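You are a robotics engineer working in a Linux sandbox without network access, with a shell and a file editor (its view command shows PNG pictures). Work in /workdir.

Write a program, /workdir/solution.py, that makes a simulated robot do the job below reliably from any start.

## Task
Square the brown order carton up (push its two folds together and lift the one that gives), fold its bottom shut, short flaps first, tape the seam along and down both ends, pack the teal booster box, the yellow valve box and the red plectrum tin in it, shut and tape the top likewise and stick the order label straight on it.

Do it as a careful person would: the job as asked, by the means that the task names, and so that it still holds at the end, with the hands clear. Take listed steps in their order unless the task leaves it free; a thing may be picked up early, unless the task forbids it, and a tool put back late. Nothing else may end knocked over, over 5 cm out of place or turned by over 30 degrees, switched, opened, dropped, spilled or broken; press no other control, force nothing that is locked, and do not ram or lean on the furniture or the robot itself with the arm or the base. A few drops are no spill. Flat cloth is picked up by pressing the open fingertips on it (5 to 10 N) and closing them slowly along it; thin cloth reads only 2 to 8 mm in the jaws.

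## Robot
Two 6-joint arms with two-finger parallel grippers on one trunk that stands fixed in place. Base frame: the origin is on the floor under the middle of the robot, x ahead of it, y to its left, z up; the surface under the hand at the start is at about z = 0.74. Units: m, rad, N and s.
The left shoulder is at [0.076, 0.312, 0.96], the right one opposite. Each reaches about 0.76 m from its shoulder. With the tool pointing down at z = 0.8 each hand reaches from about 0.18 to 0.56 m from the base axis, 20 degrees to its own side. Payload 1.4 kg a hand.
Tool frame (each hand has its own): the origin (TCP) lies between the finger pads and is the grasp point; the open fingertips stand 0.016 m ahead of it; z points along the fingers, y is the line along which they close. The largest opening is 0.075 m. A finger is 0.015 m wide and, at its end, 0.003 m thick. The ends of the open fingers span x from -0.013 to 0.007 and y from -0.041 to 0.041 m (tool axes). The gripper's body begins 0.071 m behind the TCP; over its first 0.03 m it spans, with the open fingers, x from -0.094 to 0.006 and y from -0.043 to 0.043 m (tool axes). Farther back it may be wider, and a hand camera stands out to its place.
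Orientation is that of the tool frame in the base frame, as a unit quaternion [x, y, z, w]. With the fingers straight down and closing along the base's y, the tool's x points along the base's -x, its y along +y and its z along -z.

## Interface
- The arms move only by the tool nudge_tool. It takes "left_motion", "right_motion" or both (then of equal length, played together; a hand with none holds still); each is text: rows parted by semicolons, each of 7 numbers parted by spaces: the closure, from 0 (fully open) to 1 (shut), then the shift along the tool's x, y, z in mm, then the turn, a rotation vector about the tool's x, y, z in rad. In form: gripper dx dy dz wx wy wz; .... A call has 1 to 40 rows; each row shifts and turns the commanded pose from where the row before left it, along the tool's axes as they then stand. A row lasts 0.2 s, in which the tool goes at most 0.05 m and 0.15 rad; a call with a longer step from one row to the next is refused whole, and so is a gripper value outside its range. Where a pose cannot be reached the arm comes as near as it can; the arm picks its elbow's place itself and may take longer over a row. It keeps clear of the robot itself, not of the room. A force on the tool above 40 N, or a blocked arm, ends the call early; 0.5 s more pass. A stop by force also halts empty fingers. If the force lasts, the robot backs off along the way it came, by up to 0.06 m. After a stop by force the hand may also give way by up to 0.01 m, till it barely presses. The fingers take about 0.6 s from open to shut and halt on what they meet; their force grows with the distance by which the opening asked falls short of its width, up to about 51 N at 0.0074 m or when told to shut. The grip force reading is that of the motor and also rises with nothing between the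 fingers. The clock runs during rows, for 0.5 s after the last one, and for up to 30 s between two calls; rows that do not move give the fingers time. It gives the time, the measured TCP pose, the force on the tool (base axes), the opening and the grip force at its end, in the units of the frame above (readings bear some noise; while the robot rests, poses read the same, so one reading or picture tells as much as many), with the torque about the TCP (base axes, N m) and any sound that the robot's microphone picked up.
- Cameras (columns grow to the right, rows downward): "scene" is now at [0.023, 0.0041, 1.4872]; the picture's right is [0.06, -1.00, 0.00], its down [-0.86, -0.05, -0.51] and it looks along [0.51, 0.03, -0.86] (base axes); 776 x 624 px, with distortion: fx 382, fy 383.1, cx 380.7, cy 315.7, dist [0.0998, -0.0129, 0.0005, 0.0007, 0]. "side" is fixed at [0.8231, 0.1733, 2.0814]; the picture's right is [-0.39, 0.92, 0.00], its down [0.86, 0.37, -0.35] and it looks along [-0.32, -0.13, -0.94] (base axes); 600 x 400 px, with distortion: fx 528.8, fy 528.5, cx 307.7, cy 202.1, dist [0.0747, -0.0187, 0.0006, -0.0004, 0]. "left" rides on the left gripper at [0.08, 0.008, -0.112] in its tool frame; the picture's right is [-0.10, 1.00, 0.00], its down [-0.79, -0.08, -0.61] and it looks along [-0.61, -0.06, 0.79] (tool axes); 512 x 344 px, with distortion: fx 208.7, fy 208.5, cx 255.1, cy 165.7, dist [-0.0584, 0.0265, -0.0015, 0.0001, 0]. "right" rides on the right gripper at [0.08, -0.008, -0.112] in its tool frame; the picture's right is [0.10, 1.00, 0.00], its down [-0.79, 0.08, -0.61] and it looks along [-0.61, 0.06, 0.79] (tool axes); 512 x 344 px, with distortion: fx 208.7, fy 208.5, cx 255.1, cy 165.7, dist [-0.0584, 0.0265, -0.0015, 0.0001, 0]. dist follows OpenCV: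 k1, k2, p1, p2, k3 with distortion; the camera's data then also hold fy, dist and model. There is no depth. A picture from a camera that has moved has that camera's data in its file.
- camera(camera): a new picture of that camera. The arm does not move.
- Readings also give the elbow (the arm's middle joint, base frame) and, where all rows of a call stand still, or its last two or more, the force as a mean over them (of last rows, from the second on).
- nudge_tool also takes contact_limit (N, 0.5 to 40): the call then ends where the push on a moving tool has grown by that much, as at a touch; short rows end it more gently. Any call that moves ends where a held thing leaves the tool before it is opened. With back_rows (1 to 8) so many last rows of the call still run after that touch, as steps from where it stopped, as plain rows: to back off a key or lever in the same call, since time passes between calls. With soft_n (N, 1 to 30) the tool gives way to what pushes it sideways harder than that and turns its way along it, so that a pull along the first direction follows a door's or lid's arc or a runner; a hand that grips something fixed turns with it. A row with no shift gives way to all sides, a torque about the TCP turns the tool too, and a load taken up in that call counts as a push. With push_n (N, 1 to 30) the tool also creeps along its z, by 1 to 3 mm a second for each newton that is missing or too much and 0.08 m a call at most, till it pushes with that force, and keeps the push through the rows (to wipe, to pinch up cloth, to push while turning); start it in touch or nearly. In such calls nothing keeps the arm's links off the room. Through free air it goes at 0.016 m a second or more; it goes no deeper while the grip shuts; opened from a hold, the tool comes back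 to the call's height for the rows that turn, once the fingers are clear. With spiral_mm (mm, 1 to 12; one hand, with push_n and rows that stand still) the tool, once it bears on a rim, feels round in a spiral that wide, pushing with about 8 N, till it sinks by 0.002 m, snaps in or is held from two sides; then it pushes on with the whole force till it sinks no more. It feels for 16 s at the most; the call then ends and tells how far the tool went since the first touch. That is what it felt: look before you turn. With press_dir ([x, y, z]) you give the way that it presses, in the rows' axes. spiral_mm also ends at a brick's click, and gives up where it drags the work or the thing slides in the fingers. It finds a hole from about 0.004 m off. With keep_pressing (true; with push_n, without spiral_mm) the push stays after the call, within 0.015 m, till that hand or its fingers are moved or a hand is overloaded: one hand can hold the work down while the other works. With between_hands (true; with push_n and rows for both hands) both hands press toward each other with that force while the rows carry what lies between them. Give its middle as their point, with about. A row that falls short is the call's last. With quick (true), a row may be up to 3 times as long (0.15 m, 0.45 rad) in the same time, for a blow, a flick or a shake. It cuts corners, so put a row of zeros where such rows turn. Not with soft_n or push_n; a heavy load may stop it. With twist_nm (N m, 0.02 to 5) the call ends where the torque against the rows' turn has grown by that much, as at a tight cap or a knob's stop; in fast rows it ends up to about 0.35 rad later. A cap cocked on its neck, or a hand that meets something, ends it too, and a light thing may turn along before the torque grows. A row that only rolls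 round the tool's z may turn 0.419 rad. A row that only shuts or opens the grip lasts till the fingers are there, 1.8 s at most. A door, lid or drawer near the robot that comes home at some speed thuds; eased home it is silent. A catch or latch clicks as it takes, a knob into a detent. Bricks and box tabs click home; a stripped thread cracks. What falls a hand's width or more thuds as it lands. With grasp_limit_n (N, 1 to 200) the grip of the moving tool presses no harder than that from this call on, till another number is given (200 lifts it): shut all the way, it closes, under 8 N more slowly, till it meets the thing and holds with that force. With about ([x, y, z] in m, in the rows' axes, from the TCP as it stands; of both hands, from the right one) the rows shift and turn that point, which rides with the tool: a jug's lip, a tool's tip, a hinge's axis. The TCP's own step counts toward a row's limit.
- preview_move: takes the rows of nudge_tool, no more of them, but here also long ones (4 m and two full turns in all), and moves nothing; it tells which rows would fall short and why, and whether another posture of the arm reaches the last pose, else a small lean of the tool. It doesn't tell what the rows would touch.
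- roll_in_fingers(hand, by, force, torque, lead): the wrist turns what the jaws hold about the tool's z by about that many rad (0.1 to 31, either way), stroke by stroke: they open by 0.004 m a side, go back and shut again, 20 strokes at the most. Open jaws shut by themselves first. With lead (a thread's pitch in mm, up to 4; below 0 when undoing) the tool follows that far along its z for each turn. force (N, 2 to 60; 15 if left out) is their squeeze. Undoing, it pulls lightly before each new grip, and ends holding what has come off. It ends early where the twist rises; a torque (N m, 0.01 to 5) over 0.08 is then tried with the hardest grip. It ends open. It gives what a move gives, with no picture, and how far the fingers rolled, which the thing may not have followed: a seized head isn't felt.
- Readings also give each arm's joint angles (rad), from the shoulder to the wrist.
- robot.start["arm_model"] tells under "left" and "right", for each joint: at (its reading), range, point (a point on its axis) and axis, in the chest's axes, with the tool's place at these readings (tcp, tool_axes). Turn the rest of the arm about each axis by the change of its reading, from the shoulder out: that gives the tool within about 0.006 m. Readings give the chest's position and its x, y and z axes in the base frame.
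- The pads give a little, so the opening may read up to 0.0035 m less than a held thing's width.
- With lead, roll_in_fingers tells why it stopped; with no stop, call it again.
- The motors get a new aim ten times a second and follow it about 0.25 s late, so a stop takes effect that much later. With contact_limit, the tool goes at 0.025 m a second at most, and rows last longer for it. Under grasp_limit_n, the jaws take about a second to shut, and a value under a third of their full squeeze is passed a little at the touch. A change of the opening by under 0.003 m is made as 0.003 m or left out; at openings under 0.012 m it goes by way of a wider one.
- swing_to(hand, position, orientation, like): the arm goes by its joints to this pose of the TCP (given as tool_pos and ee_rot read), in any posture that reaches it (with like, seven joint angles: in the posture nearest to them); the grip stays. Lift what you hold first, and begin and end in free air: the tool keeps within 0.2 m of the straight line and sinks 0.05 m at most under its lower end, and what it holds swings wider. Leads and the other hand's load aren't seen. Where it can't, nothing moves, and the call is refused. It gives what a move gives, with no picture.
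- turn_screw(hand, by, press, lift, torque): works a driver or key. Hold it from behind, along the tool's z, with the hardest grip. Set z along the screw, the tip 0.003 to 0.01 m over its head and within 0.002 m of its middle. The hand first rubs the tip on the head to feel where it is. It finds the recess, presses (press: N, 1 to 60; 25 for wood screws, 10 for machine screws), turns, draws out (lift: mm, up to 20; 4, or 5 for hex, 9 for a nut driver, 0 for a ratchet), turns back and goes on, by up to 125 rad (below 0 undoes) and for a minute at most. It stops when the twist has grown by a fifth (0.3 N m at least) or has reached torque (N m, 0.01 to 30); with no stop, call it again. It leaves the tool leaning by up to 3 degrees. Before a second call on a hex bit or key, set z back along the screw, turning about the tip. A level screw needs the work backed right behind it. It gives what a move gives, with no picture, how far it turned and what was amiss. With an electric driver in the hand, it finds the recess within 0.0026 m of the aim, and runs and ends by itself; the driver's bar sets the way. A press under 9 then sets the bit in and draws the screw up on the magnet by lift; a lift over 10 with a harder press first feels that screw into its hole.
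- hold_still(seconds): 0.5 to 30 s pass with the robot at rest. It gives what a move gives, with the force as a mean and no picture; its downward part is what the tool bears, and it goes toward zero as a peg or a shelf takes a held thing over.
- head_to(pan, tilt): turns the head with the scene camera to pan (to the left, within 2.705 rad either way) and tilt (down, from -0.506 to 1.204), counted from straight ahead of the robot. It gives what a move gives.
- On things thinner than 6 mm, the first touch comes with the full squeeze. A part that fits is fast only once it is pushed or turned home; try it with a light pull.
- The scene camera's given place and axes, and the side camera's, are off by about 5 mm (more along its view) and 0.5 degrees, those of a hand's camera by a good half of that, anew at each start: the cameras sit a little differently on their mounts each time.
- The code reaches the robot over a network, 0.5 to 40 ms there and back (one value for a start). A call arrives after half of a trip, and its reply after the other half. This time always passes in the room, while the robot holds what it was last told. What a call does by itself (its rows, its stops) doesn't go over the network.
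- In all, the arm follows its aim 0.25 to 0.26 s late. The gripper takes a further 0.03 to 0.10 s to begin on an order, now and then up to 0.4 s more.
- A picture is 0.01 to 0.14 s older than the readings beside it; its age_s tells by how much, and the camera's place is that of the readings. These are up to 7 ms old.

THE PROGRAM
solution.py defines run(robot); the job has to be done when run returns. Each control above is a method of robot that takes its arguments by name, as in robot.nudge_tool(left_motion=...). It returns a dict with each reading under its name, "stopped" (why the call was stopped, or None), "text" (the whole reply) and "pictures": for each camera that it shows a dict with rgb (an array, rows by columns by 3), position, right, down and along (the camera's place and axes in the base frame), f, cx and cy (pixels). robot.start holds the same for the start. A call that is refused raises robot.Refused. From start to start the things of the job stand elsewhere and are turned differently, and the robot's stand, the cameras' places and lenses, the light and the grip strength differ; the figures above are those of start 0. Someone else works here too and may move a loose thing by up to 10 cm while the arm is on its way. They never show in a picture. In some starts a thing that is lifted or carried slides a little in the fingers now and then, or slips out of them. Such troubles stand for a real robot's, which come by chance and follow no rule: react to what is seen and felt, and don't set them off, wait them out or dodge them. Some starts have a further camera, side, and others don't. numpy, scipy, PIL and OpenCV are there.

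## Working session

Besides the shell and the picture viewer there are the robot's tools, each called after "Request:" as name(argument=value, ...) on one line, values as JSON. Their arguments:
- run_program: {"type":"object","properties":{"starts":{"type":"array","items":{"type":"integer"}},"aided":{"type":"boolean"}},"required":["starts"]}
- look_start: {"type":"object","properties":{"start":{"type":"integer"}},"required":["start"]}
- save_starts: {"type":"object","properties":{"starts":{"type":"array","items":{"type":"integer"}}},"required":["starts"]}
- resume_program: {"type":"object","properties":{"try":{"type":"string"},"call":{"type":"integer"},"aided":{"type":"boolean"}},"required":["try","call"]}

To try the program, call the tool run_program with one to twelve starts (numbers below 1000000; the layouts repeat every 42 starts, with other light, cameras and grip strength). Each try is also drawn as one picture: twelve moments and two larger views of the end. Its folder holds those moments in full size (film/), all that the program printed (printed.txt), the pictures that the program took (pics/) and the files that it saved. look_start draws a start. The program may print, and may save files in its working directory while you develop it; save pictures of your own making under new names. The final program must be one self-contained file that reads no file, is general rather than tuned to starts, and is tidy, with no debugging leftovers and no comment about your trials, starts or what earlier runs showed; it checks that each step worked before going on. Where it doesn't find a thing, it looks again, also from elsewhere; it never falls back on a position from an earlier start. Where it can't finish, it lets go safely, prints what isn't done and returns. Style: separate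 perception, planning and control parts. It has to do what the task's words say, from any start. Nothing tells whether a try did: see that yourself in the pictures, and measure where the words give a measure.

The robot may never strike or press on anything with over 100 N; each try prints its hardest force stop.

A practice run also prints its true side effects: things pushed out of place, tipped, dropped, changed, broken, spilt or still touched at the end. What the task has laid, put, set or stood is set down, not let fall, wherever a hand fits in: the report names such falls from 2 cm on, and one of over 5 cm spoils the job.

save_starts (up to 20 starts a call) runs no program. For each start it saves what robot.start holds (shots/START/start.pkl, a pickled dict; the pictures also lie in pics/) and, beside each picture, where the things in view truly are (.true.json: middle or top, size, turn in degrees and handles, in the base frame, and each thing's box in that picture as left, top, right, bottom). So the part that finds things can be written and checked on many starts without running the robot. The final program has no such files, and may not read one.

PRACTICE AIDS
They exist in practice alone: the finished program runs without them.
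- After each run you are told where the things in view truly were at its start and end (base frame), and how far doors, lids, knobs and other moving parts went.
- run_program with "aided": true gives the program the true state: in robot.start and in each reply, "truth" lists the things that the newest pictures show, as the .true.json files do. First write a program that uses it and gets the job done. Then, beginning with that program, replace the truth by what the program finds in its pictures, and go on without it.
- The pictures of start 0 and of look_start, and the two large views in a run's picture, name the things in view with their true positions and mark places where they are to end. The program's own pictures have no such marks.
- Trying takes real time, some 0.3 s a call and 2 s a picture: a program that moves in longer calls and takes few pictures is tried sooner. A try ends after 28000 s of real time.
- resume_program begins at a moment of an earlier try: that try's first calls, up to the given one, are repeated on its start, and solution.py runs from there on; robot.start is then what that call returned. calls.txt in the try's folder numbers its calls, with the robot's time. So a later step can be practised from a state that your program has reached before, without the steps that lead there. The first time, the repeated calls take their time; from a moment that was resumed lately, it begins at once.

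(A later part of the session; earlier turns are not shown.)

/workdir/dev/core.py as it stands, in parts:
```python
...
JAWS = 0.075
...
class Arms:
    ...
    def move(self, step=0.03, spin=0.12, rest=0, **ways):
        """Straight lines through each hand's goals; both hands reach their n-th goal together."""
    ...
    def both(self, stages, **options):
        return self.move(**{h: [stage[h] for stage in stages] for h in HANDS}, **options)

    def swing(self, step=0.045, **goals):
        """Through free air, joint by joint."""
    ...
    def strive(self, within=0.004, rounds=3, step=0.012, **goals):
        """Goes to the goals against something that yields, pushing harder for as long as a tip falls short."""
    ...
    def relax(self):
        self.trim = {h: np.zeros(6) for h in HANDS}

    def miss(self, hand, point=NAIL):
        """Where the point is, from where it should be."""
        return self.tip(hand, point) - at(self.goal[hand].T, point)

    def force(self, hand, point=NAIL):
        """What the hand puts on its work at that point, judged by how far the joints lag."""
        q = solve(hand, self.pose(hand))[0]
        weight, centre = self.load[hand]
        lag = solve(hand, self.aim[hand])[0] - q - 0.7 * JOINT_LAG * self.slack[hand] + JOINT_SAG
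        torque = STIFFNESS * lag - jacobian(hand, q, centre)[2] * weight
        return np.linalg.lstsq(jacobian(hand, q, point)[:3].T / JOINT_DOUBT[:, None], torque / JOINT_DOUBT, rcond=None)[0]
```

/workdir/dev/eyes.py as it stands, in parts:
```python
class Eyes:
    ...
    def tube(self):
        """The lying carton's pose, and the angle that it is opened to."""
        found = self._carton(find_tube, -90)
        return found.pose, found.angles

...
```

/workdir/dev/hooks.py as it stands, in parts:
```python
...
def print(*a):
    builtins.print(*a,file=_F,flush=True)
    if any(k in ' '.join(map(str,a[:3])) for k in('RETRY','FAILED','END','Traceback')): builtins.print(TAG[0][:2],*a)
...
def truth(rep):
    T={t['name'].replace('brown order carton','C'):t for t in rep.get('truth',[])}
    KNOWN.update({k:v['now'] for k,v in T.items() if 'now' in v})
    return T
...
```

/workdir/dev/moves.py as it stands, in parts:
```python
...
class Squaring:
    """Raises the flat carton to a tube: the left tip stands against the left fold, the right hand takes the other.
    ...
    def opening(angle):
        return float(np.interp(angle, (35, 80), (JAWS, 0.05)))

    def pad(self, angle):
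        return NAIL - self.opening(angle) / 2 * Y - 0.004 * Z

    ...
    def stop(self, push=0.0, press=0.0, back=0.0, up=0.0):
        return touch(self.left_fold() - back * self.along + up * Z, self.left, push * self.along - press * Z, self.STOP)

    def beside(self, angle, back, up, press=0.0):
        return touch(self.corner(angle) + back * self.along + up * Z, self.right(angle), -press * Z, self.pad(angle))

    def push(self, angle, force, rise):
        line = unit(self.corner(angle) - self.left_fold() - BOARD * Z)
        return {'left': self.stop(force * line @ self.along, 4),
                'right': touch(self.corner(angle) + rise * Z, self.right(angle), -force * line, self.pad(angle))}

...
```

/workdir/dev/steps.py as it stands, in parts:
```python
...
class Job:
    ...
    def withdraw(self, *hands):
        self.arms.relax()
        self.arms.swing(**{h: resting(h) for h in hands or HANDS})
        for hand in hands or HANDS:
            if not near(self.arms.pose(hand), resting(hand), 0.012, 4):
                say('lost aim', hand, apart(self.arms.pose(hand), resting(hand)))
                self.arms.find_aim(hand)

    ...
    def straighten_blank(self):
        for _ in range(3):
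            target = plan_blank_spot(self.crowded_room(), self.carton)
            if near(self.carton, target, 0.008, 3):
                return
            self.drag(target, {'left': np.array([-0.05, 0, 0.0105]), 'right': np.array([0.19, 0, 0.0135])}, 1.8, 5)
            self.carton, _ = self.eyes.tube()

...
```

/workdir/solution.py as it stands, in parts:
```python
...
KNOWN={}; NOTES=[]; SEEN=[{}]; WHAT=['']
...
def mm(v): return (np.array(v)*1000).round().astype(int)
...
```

```bash
cd /workdir; cat dev/vision.py
```

```text
# ======================================================================================
# Perception: fitting shapes to pictures
# ======================================================================================
class Shape:
    """Edges (pairs of points) and the parallelograms (a corner and two sides) that may hide them."""

    def __init__(self, lines=(), faces=()):
        self.lines, self.faces = np.reshape(lines, (-1, 2, 3)), np.reshape(faces, (-1, 3, 3))

    def __add__(self, other):
        return Shape(np.vstack([self.lines, other.lines]), np.vstack([self.faces, other.faces]))

    def placed(self, T):
        faces = self.faces @ T[:3, :3].T
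        faces[:, 0] += T[:3, 3]
        return Shape(at(T, self.lines), faces)

    def hides(self, points, eye):
        corner, u, v = self.faces.transpose(1, 0, 2)
        normal, rays = np.cross(u, v), eye - points
        with np.errstate(divide='ignore', invalid='ignore'):
            part = ((corner * normal).sum(1) - points @ normal.T) / (rays @ normal.T)
            hits = points[:, None] + part[..., None] * rays[:, None] - corner
            a, b = ((hits * np.cross(p, q)).sum(2) / (normal * normal).sum(1) for p, q in ((v, normal), (normal, u)))
            return ((part * np.linalg.norm(rays, axis=1)[:, None] > 0.006) & (abs(a - 0.5) < 0.5) & (abs(b - 0.5) < 0.5)).any(1)

    def surface(self, spacing):
        def parts(side):
            n = max(1, round(np.linalg.norm(side) / spacing))
            return (np.arange(n) + 0.5) / n

        return np.array([corner + a * u + b * v for corner, u, v in self.faces for a in parts(u) for b in parts(v)])


def loop(points):
    return np.stack([points, np.roll(points, -1, axis=0)], 1)


def panel(corner, u, v):
    return Shape(loop(np.array([corner, corner + u, corner + u + v, corner + v])), [corner, u, v])


def block(size):
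    low, sides = -np.asarray(size) / 2, np.diag(size)
    rolled = [np.roll(sides, k, axis=0) for k in range(3)]
    return Shape([[low + i * v + j * w, low + i * v + j * w + u] for u, v, w in rolled for i in (0, 1) for j in (0, 1)],
                 [[low + i * u, v, w] for u, v, w in rolled for i in (0, 1)])


def ring(middle, radius, count=24):
    return middle + radius * np.array([heading(deg) for deg in np.arange(count) * 360 / count])


def drum(middle, radius, height):
    low, high = (ring(middle + way * height / 2 * Z, radius) for way in (-1, 1))
    return Shape(np.vstack([loop(low), loop(high)]), [[a, b - a, height * Z] for a, b in loop(low)]
                 + [[rim[k], rim[k + 2] - rim[k], rim[k - 10] - rim[k]] for rim in (low, high) for k in range(0, 12, 2)])


class Picture:
    """A camera's picture and the geometry that it was taken with. It is blind behind each set of points in cover."""

    def __init__(self, shot, mount=np.eye(4), cover=()):
        self.rgb = np.asarray(shot['rgb'], np.float32)
        self.camera = pose(shot['position'], np.column_stack([shot['right'], shot['down'], shot['along']])) @ mount
        self.focal = np.array([shot['f'], shot.get('fy', shot['f'])])
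        self.centre = np.array([shot['cx'], shot['cy']])
        self.dist = np.array(shot.get('dist', np.zeros(5)), float)
        self.sharp, self.soft = self._channels(0.6) * np.float32([1, 2.5, 1.5]), self._channels(1.2)
        self.free = np.ones(self.rgb.shape[:2], np.float32)
        for points in cover:
            cv2.fillConvexPoly(self.free, cv2.convexHull(np.int32(self.project(points))), 0)
        self.free = cv2.erode(self.free, np.ones((7, 7)), borderValue=0)

    def _channels(self, blur):
        """Lightness, red over green, and green over blue, all as logarithms: shadows change only the first."""
        red, green, blue = np.log(cv2.GaussianBlur(self.rgb, (0, 0), blur) + 8).transpose(2, 0, 1)
        return np.dstack([(red + green + blue) / 3, red - green, green - blue])

    def project(self, points):
        local = at(inv(self.camera), points)
        depth = np.maximum(local[..., 2], 1e-3)
        x, y = np.clip(local[..., 0] / depth, -2, 2), np.clip(local[..., 1] / depth, -2, 2)
        k1, k2, p1, p2, k3 = self.dist
        r2 = x * x + y * y
        gain = 1 + r2 * (k1 + r2 * (k2 + r2 * k3))
        bent = np.stack([x * gain + 2 * p1 * x * y + p2 * (r2 + 2 * x * x), y * gain + p1 * (r2 + 2 * y * y) + 2 * p2 * x * y], -1)
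        return bent * self.focal + self.centre

    @staticmethod
    def read(image, pixels):
        rows = np.float32(pixels).reshape(-1, pixels.shape[-2], 2)
        values = cv2.remap(image, rows, None, cv2.INTER_LINEAR, borderMode=cv2.BORDER_REPLICATE)
        return values.reshape(pixels.shape[:-1] + image.shape[2:])

    def sample(self, image, points):
        return self.read(image, self.project(points))

    def spots(self, shape):
        """Places every few pixels along the visible edges: the number of each one's edge, and how far along that it is."""
        ends = self.project(shape.lines)
        counts = np.clip(np.round(np.linalg.norm(ends[:, 1] - ends[:, 0], axis=1) / 4), 1, 150).astype(int)
        index, part = np.repeat(np.arange(len(counts)), counts), np.concatenate([(np.arange(n) + 0.5) / n for n in counts])
        points = along_lines(shape, index, part)
        seen = (self.sample(self.free, points) > 0.5) & ~shape.hides(points, self.camera[:3, 3])
        return index[seen], part[seen]

    def edges_across(self, shape, index, part, offsets, likeness=None):
        """For each such place its pixel and normal, and how clear an edge the picture has at each offset from it.
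        With a likeness, only edges count at which that changes too."""
        pixels = self.project(along_lines(shape, index, part))
        along = self.project(along_lines(shape, index, part + 0.01)) - pixels
        along /= np.linalg.norm(along, axis=1, keepdims=True) + 1e-9
        normal = along[:, ::-1] * (1, -1)

        def across(image, shift):
            strip = pixels[:, None] + (offsets[:, None] + shift) * normal[:, None]
            return sum(self.read(image, strip + k * along[:, None]) for k in (-2.5, -1.25, 0, 1.25, 2.5)) / 5

        before, after = across(self.sharp, -1), across(self.sharp, 1)
        step = np.linalg.norm(after - before, axis=2)
        plain = step * (np.exp(before[..., 0]) + np.exp(after[..., 0]))
        peak = (plain > np.roll(plain, 1, axis=1)) & (plain >= np.roll(plain, -1, axis=1))
        peak[:, [0, -1]] = False
        border = 1 if likeness is None else abs(across(likeness, 2) - across(likeness, -2)) / 2
        return pixels, normal, peak * border * step ** 2 / (step ** 2 + 0.07 ** 2)

    def judge(self, shape):
        """How well the picture bears out the visible edges: summed over their length, and as a mean from 0 to 1.
        Edges that fall together count once."""
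        index, part = self.spots(shape)
        if not len(index):
            return 0.0, 0.0
        offsets = np.arange(-2.5, 2.6, FINE)
        pixels, _, clear = self.edges_across(shape, index, part, offsets)
        support, weight = (clear * np.exp(-offsets ** 2 / 3)).max(1), 1 / np.exp(-cdist(pixels, pixels, 'sqeuclidean') / 8).sum(1)
        return weight @ (support - 0.4), np.average(support, weights=weight)

    def fit(self, shape_of, start, spread, windows=(3, 2, 1.2, 0.8), likeness=None):
        """The numbers, about so far from the given ones, for which the shape's edges lie on the picture's."""
        start, spread = np.array(start, float), np.array(spread, float)
        change = np.zeros(len(start))
        for window in windows:
            shape, offsets = shape_of(*start + change * spread), np.arange(-3.5 * window, 3.5 * window, FINE)
            index, part = self.spots(shape)
            check(len(index) > 8, 'the thing is out of view')
            pixels, normal, clear = self.edges_across(shape, index, part, offsets, likeness)
            moved = [along_lines(shape_of(*start + (change + d) * spread), index, part) for d in 0.01 * np.eye(len(start))]
            slope = ((self.project(np.array(moved)) - pixels) * normal).sum(2).T / 0.01
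            more = np.zeros(len(start))
            for _ in range(12):
                pull = clear * np.exp(-0.5 * ((offsets - (slope @ more)[:, None]) / window) ** 2)
                weight = 1 / (pull.sum(1) + 0.15) / (2 * window) ** 2
                more = np.linalg.solve((slope.T * weight * pull.sum(1)) @ slope + np.eye(len(start)),
                                       slope.T @ (weight * (pull @ offsets)) - change)
            change += more
        return start + change * spread

    def share(self, likeness, points):
        """The mean likeness at those of the points that are in view."""
        free = self.sample(self.free, points)
        check(free.mean() > 0.2, 'the thing is out of view')
        return np.average(self.sample(likeness, points), weights=free)

    def search(self, patches, level, xs, ys, yaws):
        """The pose in which the points of each patch lie best on their likeness."""
        patches = [(likeness * self.free, points) for likeness, points in patches]
        grids = [np.arange(*grid) for grid in (xs, ys, yaws)]
        for shrink in (3, 9, None):
            places = level_grid(*grids[:2], level).reshape(-1, 3)
            scores = np.array([sum(self.sample(likeness, places[:, None] + points @ turn(Z, deg).T).mean(1)
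                                   for likeness, points in patches) for deg in grids[2]])
            row, column = np.unravel_index(scores.argmax(), scores.shape)
            found = (*places[column, :2], grids[2][row])
            if not shrink:
                return flat_pose(*found, level)
            grids = [value + np.arange(-4, 5) * grid[2] / shrink for value, grid in zip(found, (xs, ys, yaws))]

    def adjust(self, shape, T, spread, likeness=None, windows=(4, 2.5, 1.5, 1, 0.7)):
        """The pose near this one at which the shape's edges lie on the picture's. The spread is in m and degrees."""
        return T @ small_pose(*self.fit(lambda *error: shape.placed(T @ small_pose(*error)), np.zeros(6), spread, windows, likeness))

    def colour(self, *names):
        """From -1 to 1, how much each pixel looks like one of these. Print is smoothed over."""
        light, red, yellow = self.soft.transpose(2, 0, 1)
        light = light - np.percentile(light, 70)
        limits = {'red': [(red, 0.48, 0.12), (red - 1.5 * yellow, 0.05, 0.12)], 'teal': [(-red, 0.2, 0.12)],
                  'yellow': [(yellow - 2 * red, 0.3, 0.15), (yellow, 0.75, 0.15)],
                  'orange': [(red, 0.36, 0.06), (yellow, 0.58, 0.08), (2.5 * red - yellow, 0.0, 0.1)],
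                  'white': [(light, -0.3, 0.15), (-yellow, -0.27, 0.06)], 'dark': [(-light, 0.45, 0.15), (-yellow, -0.22, 0.06)]}
        likeness = np.float32(np.max([np.min([above(*limit) for limit in limits[name]], axis=0) for name in names], axis=0))
        return cv2.morphologyEx(likeness, cv2.MORPH_CLOSE, cv2.getStructuringElement(cv2.MORPH_ELLIPSE, (7, 7)))


FINE = 0.25                                                  # pixels between samples across an edge


def small_pose(x, y, z, *spin):
    return pose([x, y, z], Rotation.from_rotvec(np.radians(spin)).as_matrix())


def along_lines(shape, index, part):
    lines = shape.lines[index]
    return lines[:, 0] + part[:, None] * (lines[:, 1] - lines[:, 0])


def level_grid(xs, ys, level):
    return np.stack(np.meshgrid(xs, ys, [level], indexing='ij'), -1)[:, :, 0]


def above(values, limit, softness):
    """From -1 well below the limit to 1 well above it."""
    return np.clip((values - limit) / softness, -1, 1)


# ======================================================================================
# Perception: the shapes and colours of the things
# ======================================================================================
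PLATE = panel(np.array([-0.079, -0.432, 0.86]), 0.241 * X, 0.864 * Y)


def hand_cover(tool, width):
    """The fingers and the body of a gripper."""
    finger = np.vstack([corners((-0.013, -0.001, 0.012), (0.007, 0.003, 0.017)), corners((-0.03, -0.001, -0.03), (0.007, 0.012, -0.03)),
                        corners((-0.08, -0.001, -0.07), (0.007, 0.024, -0.055))]) + width / 2 * Y
    return [at(tool, part) for part in (finger, finger * (1, -1, 1), corners((-0.094, -0.05, -0.14), (0.008, 0.05, -0.066)))]


def find_mount(picture):
    """How the head camera really sits, from the outline of the plate that the robot's arms stand on."""
    def plate(*error):
        return PLATE.placed(picture.camera @ inv(small_pose(*error)) @ inv(picture.camera))

    middle = level_grid(np.arange(0.02, 0.13, 0.01), np.arange(-0.15, 0.15, 0.01), 0.86).reshape(-1, 3)
    grey = np.median(picture.sample(picture.soft, middle), axis=0)[1:]
    slope = np.linalg.norm(np.dstack(np.gradient(picture.soft, axis=(0, 1))), axis=2)
    _, regions = cv2.connectedComponents(np.uint8((slope < 0.04) & (np.linalg.norm(picture.soft[..., 1:] - grey, axis=2) < 0.17)))
    own = np.median(picture.sample(np.float32(regions), middle))
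    likeness = 2 * cv2.morphologyEx(cv2.dilate(np.float32(regions == own), np.ones((3, 3))), cv2.MORPH_CLOSE, np.ones((5, 5))) - 1
    return small_pose(*picture.fit(plate, np.zeros(6), (0.005, 0.005, 0.01, 0.5, 0.5, 0.5), (8, 5, 3, 2, 1.2, 0.8, 0.6), likeness))


def arm_cover(hand, tool, width):
    joints, cube = chain(hand, nearest_posture(hand, tool))[1], corners(-0.045 * np.ones(3), 0.045 * np.ones(3))
    links = [np.vstack([a + cube, b + cube]) for a, b in zip(joints, [*joints[1:5], at(tool, (-0.044, 0, -0.12))])]
    return links + hand_cover(tool, width) + [at(tool, corners((0, -0.02, -0.135), (0.1, 0.02, -0.09)))]


def tube_shape(angle, upper=(0, 0, 0, 0), lower=True):
    """The carton standing round its middle. The upper flaps' angles: left and right end, left and right flank."""
    across = WIDTH / 2 * heading(angle)
    inner = np.array([-LENGTH / 2 * X + across, -LENGTH / 2 * X - across, LENGTH / 2 * X - across, LENGTH / 2 * X + across])
    shape = Shape()
    for (start, end), folded, long in zip(loop(inner), np.take(upper, (0, 3, 1, 2)), (0, 1, 0, 1)):
        along = unit(end - start)
        out, half = np.cross(along, Z), (HEIGHT + 0.001) / 2 - BOARD * (1 - long)
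        start, side = start + BOARD * out, end - start
        wall = panel(start - half * Z, side, 2 * half * Z)
        up = cos(folded) * Z - sin(folded) * out
        hinge = start + half * Z + BOARD / 2 * (np.cross(along, up) - out) + SLOT * along
        flap = panel(hinge, side - 2 * SLOT * along, (FLAP + 0.0015 * long) * up)
        foot = panel(start - half * Z + SLOT * along, side - 2 * SLOT * along, -(FLAP + 0.0015 * long) * Z)
        shape += Shape(flap.lines[int(folded < 25):], flap.faces) + Shape(wall.lines[[3] if lower else [0, 3]], wall.faces)
        shape += Shape(foot.lines[1:], foot.faces) if lower else Shape()
    return shape


SLOT = 0.002


def lying_tube(angle):
    return tube_shape(angle).placed(pose(BOARD * Z + WIDTH / 2 * (cos(angle) * X + sin(angle) * Z), turn(X, 90)))


def standing_carton(level, flaps, angle=90):
    return tube_shape(angle, flaps, level == BOTTOM_UP).placed(pose((level - (HEIGHT + 0.001) / 2) * Z))


def card_likeness(picture):
    """Card is a little redder than the table's wood, in light and shade alike. Tape and deep shadow tell nothing."""
    light, red, yellow = picture.soft.transpose(2, 0, 1)
    table = picture.sample(picture.soft, level_grid(np.arange(0.38, 0.8, 0.01), np.arange(-0.5, 0.3, 0.01), TABLE)).reshape(-1, 3)
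    table = table[table[:, 2] > 0.7 * np.median(table[:, 2])]
    tint = red - 0.5 * yellow - np.percentile(table[:, 1] - 0.5 * table[:, 2], 30)
    likeness = np.minimum(above(tint, 0.03, 0.02), above(yellow, 0.55 * np.median(table[:, 2]), 0.04))
    likeness[(red > np.median(table[:, 1]) + 0.25) | (light < np.median(table[:, 0]) - 1.5)] = 0
    return likeness


Sighting = collections.namedtuple('Sighting', 'pose shape angles evidence support')


def fit_carton(picture, shape_of, T, angle, doubt):
    """The shape depends on the angle between the walls."""
    x, y, yaw, angle = picture.fit(lambda x, y, yaw, angle: shape_of(angle).placed(flat_pose(x, y, yaw)),
                                   (*T[:2, 3], yaw_of(T), angle), (0.01, 0.01, 4, doubt))
    T, shape = flat_pose(x, y, yaw), shape_of(angle)
    return Sighting(T, shape, angle, *picture.judge(shape.placed(T)))


def best_sighting(sightings):
    return max(sightings, key=lambda sighting: sighting.evidence)


def search_carton(picture, likeness, shape, yaws):
    return picture.search([(likeness, shape.surface(0.035))], TABLE, (0.26, 0.66, 0.015), (-0.27, 0.28, 0.015), yaws)


def find_tube(picture, yaws):
    """The carton flat or lying as a tube, with the angle that it is opened to."""
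    likeness = card_likeness(picture)
    return best_sighting(fit_carton(picture, lying_tube, search_carton(picture, likeness, lying_tube(angle), yaws), angle, doubt)
                         for angle, doubt in [(2, 0.5), *[(deg, 5) for deg in (15, 30, 45, 60)], *[(deg, 2.5) for deg in (72, 80, 87, 94, 101)]])


OPEN, SHUT = (0, 0, 0, 0), (93, 93, 90, 90)
STAGES = (OPEN, (93, 93, 0, 0), (93, 93, 0, 54), (93, 93, 54, 54), SHUT)


def find_carton(picture, level, yaws, stages=STAGES):
    """The standing carton, with the angles of its upper flaps."""
    likeness, found = card_likeness(picture), []

    def fit(flaps, T):
        return fit_carton(picture, functools.partial(standing_carton, level, flaps), T, 90, 2)._replace(angles=flaps)

    for flaps in stages:
        found.append(fit(np.array(flaps), search_carton(picture, likeness, standing_carton(level, flaps), yaws)))
    best = best_sighting(found)
    for _ in range(2 * (len(stages) > 1)):
        flaps = best.angles
        for k in (3, 2, 1, 0):
            options = [np.where(np.arange(4) == k, angle, flaps) for angle in range(-9, 110 if k < 2 else 91, 3)]
            flaps = max(options, key=lambda option: picture.judge(standing_carton(level, option).placed(best.pose))[0]
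                        - 3 * (abs(option[k] - flaps[k]) > 12))
        best = fit(flaps, best.pose)
    return best


GUN = (block((0.122, 0.021, 0.032)).placed(pose(0.003 * X)) + drum(ROLL, ROLL_RADIUS, 0.048) + Shape(loop(ring(ROLL + 0.025 * Z, 0.0375)))
       + drum(ROLLER, ROLLER_RADIUS, 0.048))
GUN_TOPS = (('red', level_grid(np.arange(-0.05, 0.06, 0.01), (-0.006, 0.006), 0.016).reshape(-1, 3)),
            ('red', np.vstack([ring(ROLL + 0.025 * Z, radius, 12) for radius in (0.012, 0.03)])), ('orange', ring(ROLL + 0.024 * Z, 0.046)))
LABEL_SHAPE = panel(-LABEL / 2, LABEL * X, LABEL * Y)
LABEL_TOPS = (('white', LABEL_SHAPE.surface(0.01)),
              ('dark', np.array([[x, y, -0.002] for x in np.arange(-0.02, 0.07, 0.01) for y in (-0.045, 0.045)]
                                + [[0.066, y, -0.002] for y in np.arange(-0.04, 0.041, 0.01)])))
FROM_THE_HEAD = (0.005, 0.005, 0.0005, 0.1, 0.1, 4)         # doubt about the pose of a thing that lies level
FROM_THE_HAND = (0.006, 0.006, 0.006, 2.5, 2.5, 4)
ANYWHERE = ((0.2, 0.85, 0.012), (-0.6, 0.48, 0.012))


def around(T, distance=0.03, angle=15):
    """Search ranges round a pose."""
    return *[(v - distance, v + distance + 0.001, distance / 6) for v in T[:2, 3]], (yaw_of(T) - angle, yaw_of(T) + angle + 1, angle / 3)


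def find_coloured(picture, shape, tops, outline, level, ranges, doubt):
    """The pose of a thing, first by the colours of its top, then by its outline."""
    patches = [(picture.colour(name), points) for name, points in tops]
    T = picture.adjust(shape, picture.search(patches, level, *ranges), doubt, picture.colour(*outline))
    match = np.mean([picture.share(likeness, at(T, points)) for likeness, points in patches])
    note(match)
    check(match > 0.4, 'the thing is not there')
    return flat_pose(*T[:2, 3], yaw_of(T), T[2, 3])


def find_gun(picture, ranges, doubt):
    return find_coloured(picture, GUN, GUN_TOPS, ('red', 'orange'), GUN_LEVEL, ranges, doubt)


def find_label(picture, ranges, doubt):
    return find_coloured(picture, LABEL_SHAPE, LABEL_TOPS, ('white',), LABEL_LEVEL, ranges, doubt)


def find_item(picture, name, ranges, doubt):
    colour, shape = name.split()[0], block(ITEMS[name])
    return find_coloured(picture, shape, [(colour, shape.surface(0.014))], (colour, 'white'), TRAY_LEVEL + ITEMS[name][2] / 2, ranges, doubt)


def find_table_edge(picture):
    """How far ahead the table begins: the farthest strong step from dark to light that runs all along."""
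    xs = np.arange(0.14, 0.42, 0.002)
    light = np.log(picture.sample(picture.rgb, level_grid(xs, np.arange(-0.45, 0.25, 0.004), TABLE))[..., 0] + 10)
    steps = np.median(light[6:] - light[:-6], axis=1)
    strong = np.flatnonzero(steps > 0.5 * steps.max())
    return xs[3 + strong[-1]] - 0.004


def find_clutter(picture, edge):
    """Points round whatever stands on the table and is less brown than it."""
    xs, ys = np.arange(edge + 0.015, 0.75, 0.004), np.arange(-0.33, 0.40, 0.004)
    colours = cv2.blur(picture.sample(picture.rgb, level_grid(xs, ys, TABLE)), (3, 3))
    blueness = (colours[..., 2] + 3) / (colours[..., 0] + 3)
    other = (blueness > 1.45 * np.percentile(blueness, 30)).astype(np.uint8)
    other = cv2.morphologyEx(other, cv2.MORPH_OPEN, np.ones((3, 3), np.uint8))
    rows, columns = np.nonzero(other - cv2.erode(other, np.ones((3, 3), np.uint8)))
    return np.column_stack([xs[rows], ys[columns]])
```

```bash
cd /workdir; cat dev/eyes.py dev/hooks.py dev/mk3.py dev/vt.py dev/ed.py dev/mont.py dev/lg3.py
```

```text
class Eyes:
    """Takes pictures and finds the things in them."""
    TILT = 1.13

    def __init__(self, robot, arms):
        self.robot, self.arms = robot, arms
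        self.mount, self.last = np.eye(4), None

    def _shot(self, camera):
        return self.robot.camera(camera=camera)['pictures'][camera]

    def _head(self, pan=0.0, tilt=TILT):
        self.robot.head_to(pan=pan, tilt=tilt)

    def look(self, camera='scene', cover=()):
        if camera in HANDS:
            return Picture(self._shot(camera), cover=hand_cover(self.arms.pose(camera), self.arms.width(camera)))
        arms = [part for hand in HANDS for part in arm_cover(hand, self.arms.pose(hand), self.arms.width(hand))]
        return Picture(self._shot(camera), self.mount if camera == 'scene' else np.eye(4), [*arms, *cover])

    def _views(self, cover):
        yield self.look(cover=cover)
        for pan in (0.35, -0.35):
            self._head(pan, 0.95)
            picture = self.look(cover=cover)
            self._head()
            yield picture
        with contextlib.suppress(self.robot.Refused, KeyError):
            yield self.look('side', cover)

    def _find(self, what, finder, cover=()):
        """Looks again, and from elsewhere, for as long as the finder fails."""
        for picture in self._views(cover):
            with contextlib.suppress(Failed):
                return finder(picture)
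        raise Failed('the %s is not to be seen' % what)

    def calibrate(self):
        self._head()
        self.mount = find_mount(Picture(self._shot('scene')))

    def room(self):
        picture = self.look()
        edge = find_table_edge(picture)
        return Room(edge, find_clutter(picture, edge))

    # ---------------------------------------------------------------- the carton
    def _carton(self, finder, yaw):
        def sure(picture):
            for spread in (32, 88):
                found = finder(picture, (yaw - spread, yaw + spread + 1, 8))
                if found.support > 0.52:
                    return found
            raise Failed('no carton fits')

        self.last = self._find('carton', sure)
        return self.last

    def tube(self):
        """The lying carton's pose, and the angle that it is opened to."""
        found = self._carton(find_tube, -90)
        return found.pose, found.angles

    def carton(self, level, yaw):
        """The standing carton's pose, and the angles of its upper flaps."""
        found = self._carton(lambda picture, yaws: find_carton(picture, level, yaws), yaw)
        return found.pose, {'ends': dict(zip(HANDS, found.angles[:2])), 'flanks': dict(zip(HANDS, found.angles[2:]))}

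    def carton_stands(self):
        picture, yaws = self.look(), (-138, -41, 8)
        return find_carton(picture, BOTTOM_UP, yaws, [OPEN]).evidence > find_tube(picture, yaws).evidence

    def carton_is_upright(self, yaw):
        picture, yaws = self.look(), (yaw - 48, yaw + 49, 8)
        upright, other = find_carton(picture, UPRIGHT, yaws, [OPEN]), find_carton(picture, BOTTOM_UP, yaws, [SHUT])
        note(upright.support, other.support)
        return upright.support > max(other.support - 0.05, 0.62)

    def carton_has_moved(self):
        """Since it was last found, as far as the arms let it be seen."""
        picture, (T, shape, *_) = self.look(), self.last
        found = picture.search([(card_likeness(picture), shape.surface(0.035))], TABLE, *around(T, 0.11, 30))
        with contextlib.suppress(Failed):
            found = picture.adjust(shape, found, (0.01, 0.01, 0.0005, 0.1, 0.1, 4))
        note(*apart(found, T), *picture.judge(shape.placed(found)), *picture.judge(shape.placed(T)))
        return not near(found, T, 0.012, 5) and picture.judge(shape.placed(found))[0] > picture.judge(shape.placed(T))[0] + 10

    def seam_is_taped(self, C, level):
        """Tape is yellower than the card beside it. The head sees the top and the near end."""
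        picture = self.look()
        top = [(s, level + BOARD / 2) for s in np.arange(-0.1, 0.101, 0.01)] + [(-END, level - down) for down in (0.012, 0.022, 0.032)]
        yellow = picture.sample(picture.soft[..., 2], at(C, [[(s, aside, z) for aside in (-0.055, -0.007, 0.007, 0.055)] for s, z in top]))
        taped = yellow[:, 1:3].min(1) > yellow[:, [0, 3]].min(1) + 0.12
        note((yellow[:, 1:3].min(1) - yellow[:, [0, 3]].min(1)).round(2))
        return taped[:-3].mean() > 0.8 and taped[-3:].mean() > 0.5

    # ---------------------------------------------------------------- the tape gun
    def gun(self):
        return self._find('tape gun', lambda picture: find_gun(picture, (*ANYWHERE, (-180, 180, 10)), FROM_THE_HEAD))

    def gun_at_hand(self, expected):
        return find_gun(self.look('right'), around(expected), FROM_THE_HAND)

    def held_gun(self, expected):
        picture = Picture(self._shot('scene'), self.mount)
        found = picture.adjust(GUN, expected, (0.008, 0.008, 0.008, 3, 3, 3), picture.colour('red', 'orange'), (6, 4, 2.5, 1.5, 1, 0.7))
        note(picture.judge(GUN.placed(found))[1])
        check(picture.judge(GUN.placed(found))[1] > 0.45, 'the tape gun is not held as it should be')
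        return found

    # ---------------------------------------------------------------- the items
    def item(self, name, gun):
        """The gun is left out, for its red."""
        cover = [at(gun, corners((-0.07, -0.03, -0.03), (0.19, 0.09, 0.03)))]
        return self._find(name, lambda picture: find_item(picture, name, (*ANYWHERE, (-90, 90, 15)), FROM_THE_HEAD), cover)

    def item_at_hand(self, name, expected):
        return find_item(self.look('left'), name, around(expected), FROM_THE_HAND)

    def item_is_inside(self, name, C):
        picture, cell = self.look('left'), 0.005
        floor = at(C, level_grid(np.arange(-0.1, 0.1, cell), np.arange(-0.065, 0.066, cell), 0.035))
        area = (picture.sample(picture.colour(name.split()[0]) * picture.free, floor) > 0).sum() * cell ** 2
        note(area / ITEMS[name][:2].prod())
        return area > 0.15 * ITEMS[name][:2].prod()

    # ---------------------------------------------------------------- the label
    def label(self):
        return self._find('order label', lambda picture: find_label(picture, (*ANYWHERE, (-70, 71, 10)), FROM_THE_HEAD))

    def label_at_hand(self, expected):
        return find_label(self.look('right'), around(expected, 0.024, 12), FROM_THE_HAND)

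    def label_is_gone(self, label):
        picture = self.look('right')
        note(picture.share(picture.colour('white'), at(label, LABEL_SHAPE.surface(0.01))))
        return picture.share(picture.colour('white'), at(label, LABEL_SHAPE.surface(0.01))) < 0

    def label_on(self, C):
        """Its pose in the carton's frame."""
        level = TABLE + UPRIGHT + BOARD / 2
        return inv(C) @ self._find('label on the carton', lambda picture: find_coloured(
            picture, LABEL_SHAPE, LABEL_TOPS[:1], ('white',), level, around(C, 0.07, 45), FROM_THE_HEAD))

import pickle, time, traceback
np.set_printoptions(precision=3, suppress=True, linewidth=200)
import builtins
_F=open('detail.txt','w')
def print(*a):
    builtins.print(*a,file=_F,flush=True)
    if any(k in ' '.join(map(str,a[:3])) for k in('RETRY','FAILED','END','Traceback')): builtins.print(TAG[0][:2],*a)
LOG=[]; TAG=['']; JOB=[None]
def _logged(f):
    def g(s,*a,**k):
        if f.__name__=='_play':
            for h,p in a[0].items():
                m=min(p,key=lambda g:solve(h,g.T)[1]); q,v=solve(h,m.T)
                if v<0: print('  ! reach',h,round(v,3),q,'t',s.state['t'])
        try: return f(s,*a,**k)
        finally:
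            extra=s.state['stopped'] or s.state['text'].split('t: ')[0]
            if extra: print('  !',s.state['t'],extra[:200])
            LOG.append(dict(t=s.state['t'],step=TAG[0],goal={h:(g.T,g.wrench) for h,g in s.goal.items()},aim=dict(s.aim),state={k:v for k,v in s.state.items() if k not in('pictures','truth')}))
    return g
Arms._play=_logged(Arms._play); Arms.wait=_logged(Arms.wait)
_sw=Arms._swing_by_robot
def _sw2(s,h,T): print('  ! swing_to',h,s.state['t'],apart(s.pose(h),T)); _sw(s,h,T)
Arms._swing_by_robot=_sw2
def truth(rep):
    T={t['name'].replace('brown order carton','C'):t for t in rep.get('truth',[])}
    KNOWN.update({k:v['now'] for k,v in T.items() if 'now' in v})
    return T
KNOWN={}; NOTES=[]; SEEN=[{}]; WHAT=['']
def note(*a): NOTES.extend(round(float(v),3) if np.ndim(v)==0 else v for v in a)
def _shot(s,cam):
    r=s.robot.camera(camera=cam); SEEN[0]=truth(r)
    LOG.append(dict(t=s.arms.state['t'],tag=TAG[0],what=WHAT[0][0],args=WHAT[0][1],cam=cam,mount=s.mount,truth=SEEN[0],known=dict(KNOWN),shot=r['pictures'][cam],state={k:v for k,v in s.arms.state.items() if k not in('pictures','text','truth')}))
    return r['pictures'][cam]
Eyes._shot=_shot
def mm(v): return (np.array(v)*1000).round().astype(int)
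def _report(name,a,r):
    T=SEEN[0]; c=T.get('C'); g=T.get('red tape gun'); out=[]
    if name=='tube':
        out=[mm(r[0][:2,3]),round(yaw_of(r[0])),'a',round(r[1])]
        if c: out+=['err',mm(r[0][:2,3]-c['centre'][:2]),round(yaw_of(r[0])-c['yaw'],1),KNOWN.get('C left wall')]
    elif name=='carton':
        out=[mm(r[0][:2,3]),round(yaw_of(r[0])),*[int(v) for d in r[1].values() for v in d.values()]]
        if c: p=at(inv(r[0]),c['centre']); out+=['err',mm([p[0],abs(p[1])-.0768]),round(wrap(yaw_of(r[0])-c['yaw'],180),1),c['tilt'],flapstr(T)]
    elif name in('gun','gun_at_hand'):
        out=[mm(r[:3,3]),round(yaw_of(r))]
        if g: out+=['err',mm(r[:3,3]-g['handles'][0][:3]),round(wrap(yaw_of(r)-g['yaw']))]
    elif name=='held_gun':
        out=[mm(at(r,ROLLER)-at(a[0],ROLLER))]
        if g: out+=['err',mm(at(r,ROLLER)-at(true_gun(g,r),ROLLER))]
    elif name in('item','item_at_hand','label','label_at_hand'):
        t=T.get(a[0] if name[0]=='i' else 'order label'); out=[mm(r[:3,3]),round(yaw_of(r))]
        if t: out+=['err',mm(r[:3,3]-t['centre']),round(wrap(yaw_of(r)-t['yaw']-90*(name[0]=='l'),180))]
    elif name=='label_on': out=[mm(r[:2,3]),round(yaw_of(r),1)]
    elif name=='room': out=[r.edge]
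    elif name=='carton_has_moved' and not r and not(NOTES[0]>.012): return
    else: out=[r]
    if name in('tube','carton'): out+=['sup',round(JOB[0].eyes.last.support,2)]
    line=' '.join(map(str,out+NOTES))
    if line[:14]!=SEEN[-1].get(name): print('   >',name,JOB[0].arms.state['t'],line)
    SEEN[-1][name]=line[:14]
SEEN.append({})
def _watched(name):
    f=getattr(Eyes,name)
    def g(s,*a):
        WHAT[0]=(name,a); NOTES.clear()
        try: r=f(s,*a)
        except Failed as e: print('   >',name,'FAILED',e,NOTES); raise
        try: _report(name,a,r)
        except Exception as e: print('   report error',name,repr(e))
        return r
    setattr(Eyes,name,g)
for _n in [n for n in vars(Eyes) if n[0]!='_' and n not in('look','TILT')]: _watched(_n)
def say(*a): print('  ',*[round(float(v),4) if isinstance(v,float) else v for v in a])
def flapstr(T): return ' '.join('%s%s=%.0f'%(k.split()[1][0],k.split()[2][0],v['now']) for k,v in sorted(T.items()) if k.startswith('C ') and 'now' in v and abs(v['now'])>2.5 and k not in('C back wall','C right wall'))
def peek(tag,cam='scene'):
    A=JOB[0].arms; T={}
    if any(p in TAG[0] for p in PEEK): T=truth(A.robot.camera(camera=cam))
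    c=T.get('C',{})
    print('  ',tag,A.state['t'],*([c.get('centre'),c.get('yaw'),c.get('tilt'),flapstr(T)] if T else []),'miss',*[(A.miss(h)*1000).round().astype(int) for h in HANDS],'F',*[A.force(h).round().astype(int) for h in HANDS]); return T
def true_gun(g,G):
    h=np.array(g['handles'][0][:3]); d=np.array(g['centre'])-h
    z=G[:3,2]-unit(d)*(G[:3,2]@unit(d)); R=axes(z,x=d)@turn(Z,-np.degrees(np.arctan2(.017,.094)))
    return pose(h,R)
class Previewing:
    def __init__(s,r): s.r=r
    def __getattr__(s,k): return getattr(s.r,k)
    def preview_move(s,**k):
        r=s.r.preview_move(**k); t=r['text']
        if 'short' in t: print('  PV',JOB[0].arms.state['t'],re.sub(r'row (\d+)(, \d+)*',r'row \1',t)[:130].replace('\n',' | '))
        return r
def gpeek(tag,lane):
    A=JOB[0].arms; F=np.array([lane.travel,lane.across,Z]); G=A.pose('right')@inv(lane.grip); T={}
    if any(p in TAG[0] for p in PEEK): T=truth(A.robot.camera(camera='scene'))
    g=T.get('red tape gun'); c=T.get('C',{}); lam=lambda G:round(np.degrees(np.arctan2(-G[:3,0]@lane.travel,-G[2,0]))); more=[]
    if g:
        Gt=true_gun(g,G); more=['true',(F@(at(Gt,ROLLER)-lane.top)*1000).round().astype(int),lam(Gt)]
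    if c: more+=[(F@(np.array(c['centre'])-lane.top)*1000).round().astype(int)[:2],c['yaw']]
    print('  ',tag,A.state['t'],(F@(at(G,ROLLER)-lane.top-lane.ahead*lane.travel)*1000).round().astype(int),lam(G),'F',(F@A.force('right',at(inv(lane.grip),ROLLER))).round(1),'L',(F@A.force('left')).round().astype(int),*more,*re.findall('heard: (.*)',A.state['text']))
def fpeek(tag,plan):
    A=JOB[0].arms; T={}; I=inv(shifted(plan.C,plan.level*Z))
    if any(p in TAG[0] for p in PEEK):
        T=truth(A.robot.camera(camera='scene'))
    c=T.get('C',{})
    print('  ',tag,A.state['t'],*([(at(I,c['centre'])*1000).round(),c.get('yaw'),c.get('tilt'),flapstr(T)] if T else []),*[x for h in HANDS for x in (h[0].upper(),(at(I,A.tip(h))*1000).round().astype(int),(I[:3,:3]@A.miss(h)*1000).round().astype(int),(I[:3,:3]@A.force(h)).round().astype(int))])
def ipeek(cam='left'):
    J=JOB[0]; T=truth(J.robot.camera(camera=cam))
    for k,t in T.items():
        if k.endswith(('box','tin','order label')):
            p=at(inv(J.carton),t['centre'])
            if abs(p[1])<.12: print('     ',k,(p*1000).round(),round(wrap(t['yaw']-yaw_of(J.carton),180)),t['tilt'],t['foot_top_z'])
def freeze(o):
    if isinstance(o,Goal): return ('#Goal',o.T,o.wrench)
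    if isinstance(o,dict): return {k:freeze(v) for k,v in o.items()}
    if isinstance(o,Room): return ('#Room',o.edge,o.clutter.astype(np.float16))
    return o
def thaw(o):
    if isinstance(o,dict): return {k:thaw(v) for k,v in o.items()}
    if isinstance(o,tuple) and len(o) and isinstance(o[0],str) and o[0]=='#Goal': return Goal(o[1],o[2][:3],ZERO,o[2][3:])
    if isinstance(o,tuple) and len(o) and isinstance(o[0],str) and o[0]=='#Room': return Room(o[1],o[2].astype(float))
    return o
SKIP=('robot','state','arms','eyes','last')
def snapshot(job): return pickle.dumps([freeze({k:v for k,v in o.__dict__.items() if k not in SKIP}) for o in (job,job.arms,job.eyes)])
def run(robot):
    job=Job(Previewing(robot)); JOB[0]=job; first=0
    if RESUME:
        first=RESUME[0]
        for o,d in zip((job,job.arms,job.eyes),pickle.loads(RESUME[1])): o.__dict__.update(thaw(d))
    t0=time.time()
    try:
        for i,(name,step) in list(enumerate(job.steps()))[first:LAST+1]:
            if 'experiment' in globals() and i==LAST: TAG[0]='exp'; experiment(job); return
            TAG[0]='%d:%s'%(i,name); print(TAG[0],job.arms.state['t'],'real %.0f'%(time.time()-t0))
            LOG.append(dict(t=job.arms.state['t'],index=i,snap=snapshot(job)))
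            job.attempt(step)
        LOG.append(dict(t=job.arms.state['t'],index=i+1,snap=snapshot(job)))
        print('END',job.arms.state['t'],'real %.0f'%(time.time()-t0))
    except Failed as e: print('FAILED',TAG[0],e)
    except Exception: print(traceback.format_exc()[-900:])
    finally: pickle.dump(LOG,open('log.pkl','wb'))
"""mk3.py [true] [last=N] [peek=a,b] [from=RUN[_startS]:INDEX] : dev build of solution.py"""
import sys,pickle,glob
o=dict(a.split('=') if '=' in a else (a,1) for a in sys.argv[1:]); extra='RESUME=None\n'
if 'from' in o:
    run,i=o['from'].split(':'); d=glob.glob('/workdir/runs/%s'%run) or glob.glob('/workdir/runs/%s*'%run); assert len(d)==1,d; d=d[0]
    l=[l for l in pickle.load(open(d+'/log.pkl','rb')) if l.get('index')==int(i)][0]
    calls=[c.split() for c in open(d+'/calls.txt') if c[0].isdigit()]
    c=min([c for c in calls if c[3]!='camera'],key=lambda c:abs(float(c[1])-l['t']))
    extra='RESUME=(%d,%r)\n'%(int(i),l['snap']); print('resume',d.split('/')[-1],'call',c[0],c[1],l['t'])
extra+='PREVIEW=%s\n'%('pv' in o)
extra+='LAST=%s; PEEK=%r\n'%(o.get('last',99),[p for p in o.get('peek','').split(',') if p])
parts=['core','things','vision']+(['eyes_true'] if 'true' in o else ['eyes'])+['plan','moves','steps','hooks']
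if 'exp' in o: parts.append(o['exp'])
open('/workdir/solution.py','w').write(''.join(open('/workdir/dev/%s.py'%f).read() for f in parts)+extra)
import sys,json,glob,pickle,time
exec(''.join(open('/workdir/dev/'+f+'.py').read() for f in ('core','things','vision')))
np.set_printoptions(precision=3,suppress=True,linewidth=200)
def alltruth(s):
    T={}
    for f in glob.glob('/workdir/shots/%d/pics/*.true.json'%s): T.update({t['name'].replace('brown order carton','C'):t for t in list(json.load(open(f)).values())[-1]})
    return T
def shot(s,cam='scene'): return pickle.load(open('/workdir/shots/%d/start.pkl'%s,'rb'))['pictures'][cam]
def looks(pattern):
    for f in sorted(glob.glob('/workdir/runs/%s/log.pkl'%pattern)):
        for l in pickle.load(open(f,'rb')):
            if 'shot' in l: l['run']=f.split('/')[-2]; yield l
def sheet(ims,cols,out='/workdir/tmp/a.png'):
    H=max(i.shape[0] for i in ims);W=max(i.shape[1] for i in ims); o=np.zeros((-(-len(ims)//cols)*H,cols*W,3),np.uint8)
    for k,i in enumerate(ims): o[k//cols*H:k//cols*H+i.shape[0],k%cols*W:k%cols*W+i.shape[1]]=i if i.ndim==3 else i[...,None]
    cv2.imwrite(out,o[...,::-1])
def draw(P,shapes,box=None,scale=2.0,text='',size=(200,200)):
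    px=[P.project(along_lines(s,*P.spots(s))) for s in shapes]
    if box is None:
        c=(px[0].min(0)+px[0].max(0))/2; c=np.clip(c,np.array(size)/2,np.array(P.rgb.shape[1::-1])-np.array(size)/2); box=(int(c[0]-size[0]/2),int(c[1]-size[1]/2),int(c[0]-size[0]/2)+size[0],int(c[1]-size[1]/2)+size[1])
    im=cv2.resize(P.rgb[box[1]:box[3],box[0]:box[2]].astype(np.uint8),None,fx=scale,fy=scale,interpolation=cv2.INTER_CUBIC)
    for p,col in zip(px,((0,255,0),(255,0,255),(0,200,255))):
        for u,v in (p-box[:2]+.5)*scale-.5: cv2.circle(im,(int(round(u)),int(round(v))),1,col,-1) if scale>2.5 else im.__setitem__((slice(max(0,int(round(v))),max(0,int(round(v))+2)),slice(max(0,int(round(u))),max(0,int(round(u))+2))),col)
    cv2.putText(im,text,(4,14),0,.45,(255,255,0),1); return im
from PIL import Image
def runpic(p):
    f=glob.glob('/workdir/runs/'+p)[0]; d=json.load(open(f.replace('.png','.json'))); d['rgb']=np.array(Image.open(f).convert('RGB')); return d
def toolof(sh,hand):
    C=Picture(sh).camera; s=1 if hand=='left' else -1
    M=pose([.08,.008*s,-.112],np.column_stack([[-.10*s,1,0],[-.79,-.08*s,-.61],[-.61,-.06*s,.79]])); M[:3,:3]=Rotation.from_matrix(M[:3,:3]).as_matrix()
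    return C@inv(M)
NOTES=[]
def note(*a): NOTES.append(a)
def sub(f,a,b,n=1):
    f='/workdir/dev/'+f+'.py'; s=open(f).read(); assert s.count(a)>=1,(f,a); open(f,'w').write(s.replace(a,b) if n==0 else s.replace(a,b,n))
def between(f,a,b,new):
    f='/workdir/dev/'+f+'.py'; s=open(f).read(); i=s.index(a); j=s.index(b,i) if b else len(s); open(f,'w').write(s[:i]+new+s[j:])
def add(f,new): open('/workdir/dev/'+f+'.py','a').write(new)
import sys,cv2,glob,numpy as np,os
def mont(files,cols,scale,out,flip=True,crop=None):
    ims=[]
    for f in files:
        im=cv2.imread(f)
        if flip and ('_left' in f or '_right' in f): im=im[::-1,::-1]
        if crop: im=im[crop[1]:crop[3],crop[0]:crop[2]]
        im=cv2.resize(im,None,fx=scale,fy=scale,interpolation=cv2.INTER_CUBIC if scale>1 else cv2.INTER_AREA)
        cv2.putText(im,os.path.basename(f)[:-4],(4,14),0,0.5,(0,255,255),1); ims.append(im)
    H=max(i.shape[0] for i in ims);W=max(i.shape[1] for i in ims)
    rows=(len(ims)+cols-1)//cols; o=np.zeros((rows*H,cols*W,3),np.uint8)
    for k,i in enumerate(ims): o[k//cols*H:k//cols*H+i.shape[0],k%cols*W:k%cols*W+i.shape[1]]=i
    cv2.imwrite(out,o)
if __name__=='__main__':
    crop=None; a=sys.argv[1:]
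    if a[0].startswith('c='): crop=[int(v) for v in a[0][2:].split(',')]; a=a[1:]
    mont(a[2:],int(a[0]),float(a[1]),'/workdir/tmp/a.png',crop=crop)
"""lg3.py RUN t0 t1 [x y yaw [z]] : goals and tips in a frame"""
import sys,glob,pickle
exec(''.join(open('/workdir/dev/'+f+'.py').read() for f in ('core','things')))
np.set_printoptions(precision=1,suppress=True,linewidth=200)
d=(glob.glob('/workdir/runs/%s'%sys.argv[1]) or glob.glob('/workdir/runs/%s*'%sys.argv[1]))[0]; a=[float(v) for v in sys.argv[2:]]
C=flat_pose(*a[2:]) if len(a)>2 else np.eye(4); I=inv(C)
class R: pass
for l in pickle.load(open(d+'/log.pkl','rb')):
    if 'aim' in l and a[0]<=l['t']<=a[1]:
        out=['%.1f'%l['t']]
        for h in HANDS:
            s=l['state']; T=pose(s[h+'_tool_pos'],Rotation.from_quat(s[h+'_ee_rot']).as_matrix()); G,w=l['goal'][h]
            out+=[h[0].upper(),(at(I@G,NAIL)*1000).round().astype(int),'is',(at(I@T,NAIL)*1000).round().astype(int),'aim',((at(I@l['aim'][h],NAIL)-at(I@T,NAIL))*1000).round().astype(int),'w%.0f'%(s[h+'_width']*1000)]
        print(*out)
```

```bash
cd /workdir; cat > dev/x3.py <<'EOF'

def experiment(job):
    arms=job.arms
    job.carton,_=job.eyes.tube(); job.straighten_blank()
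    def th():
        T=truth(arms.robot.camera(camera='scene')); c=T.get('C',{}); return KNOWN.get('C left wall'),c.get('tilt')
    for dz,ll in ((.004,27),(.006,27),(.002,27),(0,27)):
        job.carton,a=job.eyes.tube()
        plan=Squaring(job.carton,(ll,15,22))
        arms.opening.update(left=0,right=JAWS)
        arms.swing(left=plan.stop(back=0.014, up=0.09), right=plan.beside(2, 0.02, 0.09))
        arms.move(left=plan.stop(back=0.014, up=0.015), right=plan.beside(2, 0.02, 0.015), step=0.02)
        arms.move(left=plan.stop(press=1, back=0.014), right=plan.beside(2, 0.02, -0.003, press=2.5), step=0.008, rest=1)
        rise = arms.miss('right', plan.pad(0))[2]+dz
        arms.move(left=plan.stop(3, 4), right=plan.beside(2, 0.02, rise), step=0.008)
        arms.strive(right=plan.beside(2, 0.012, rise),within=.001); arms.move(right=plan.beside(2, 0.012, rise),rest=1)
        print('variant',dz,ll,'rise',round(rise,4),'miss',mm(arms.miss('right',plan.pad(0))),th())
        arms.move(right=plan.beside(2, 0, rise), step=0.004,rest=1)
        print('  at fold',mm(arms.miss('right',plan.pad(0))),th())
        for ang,F in ((2,4),(2,8),(7,8),(7,11),(7,14),(7,18),(7,22),(7,26)):
            arms.both([plan.push(ang,F,rise)],step=.008,rest=2); t=th()
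            print('  ',ang,F,t,'L',mm(arms.miss('left',plan.STOP)),'R',mm(arms.miss('right',plan.pad(0))),arms.force('right').round())
            if t[0] and t[0]>5: break
        arms.both([plan.push(2,6,rise)],step=.008,rest=1)
        arms.move(left=[plan.stop(2, 2), plan.stop(back=0.012, up=0.004)],right=[plan.beside(2, 0.004, rise), plan.beside(2, 0.018, rise + 0.003)], step=0.01)
        arms.relax()
        arms.move(left=plan.stop(back=0.014, up=0.09), right=plan.beside(2, 0.02, 0.09))
        job.withdraw()
    print('END')
EOF
python3 dev/mk3.py last=1 exp=x3; grep -n "rise\|RETRY" runs/071_start33/printed.txt | head
```

```text
16:   rise -0.0038 span 0.3498 shrunk -0.0043
19:   RETRY 51.2 the flat carton does not open
26:   rise -0.0033 span 0.3452 shrunk -0.0044
29:   RETRY 84.6 the flat carton does not open
36:   rise -0.0037 span 0.3455 shrunk -0.0038
39:   RETRY 119.8 the flat carton does not open
```

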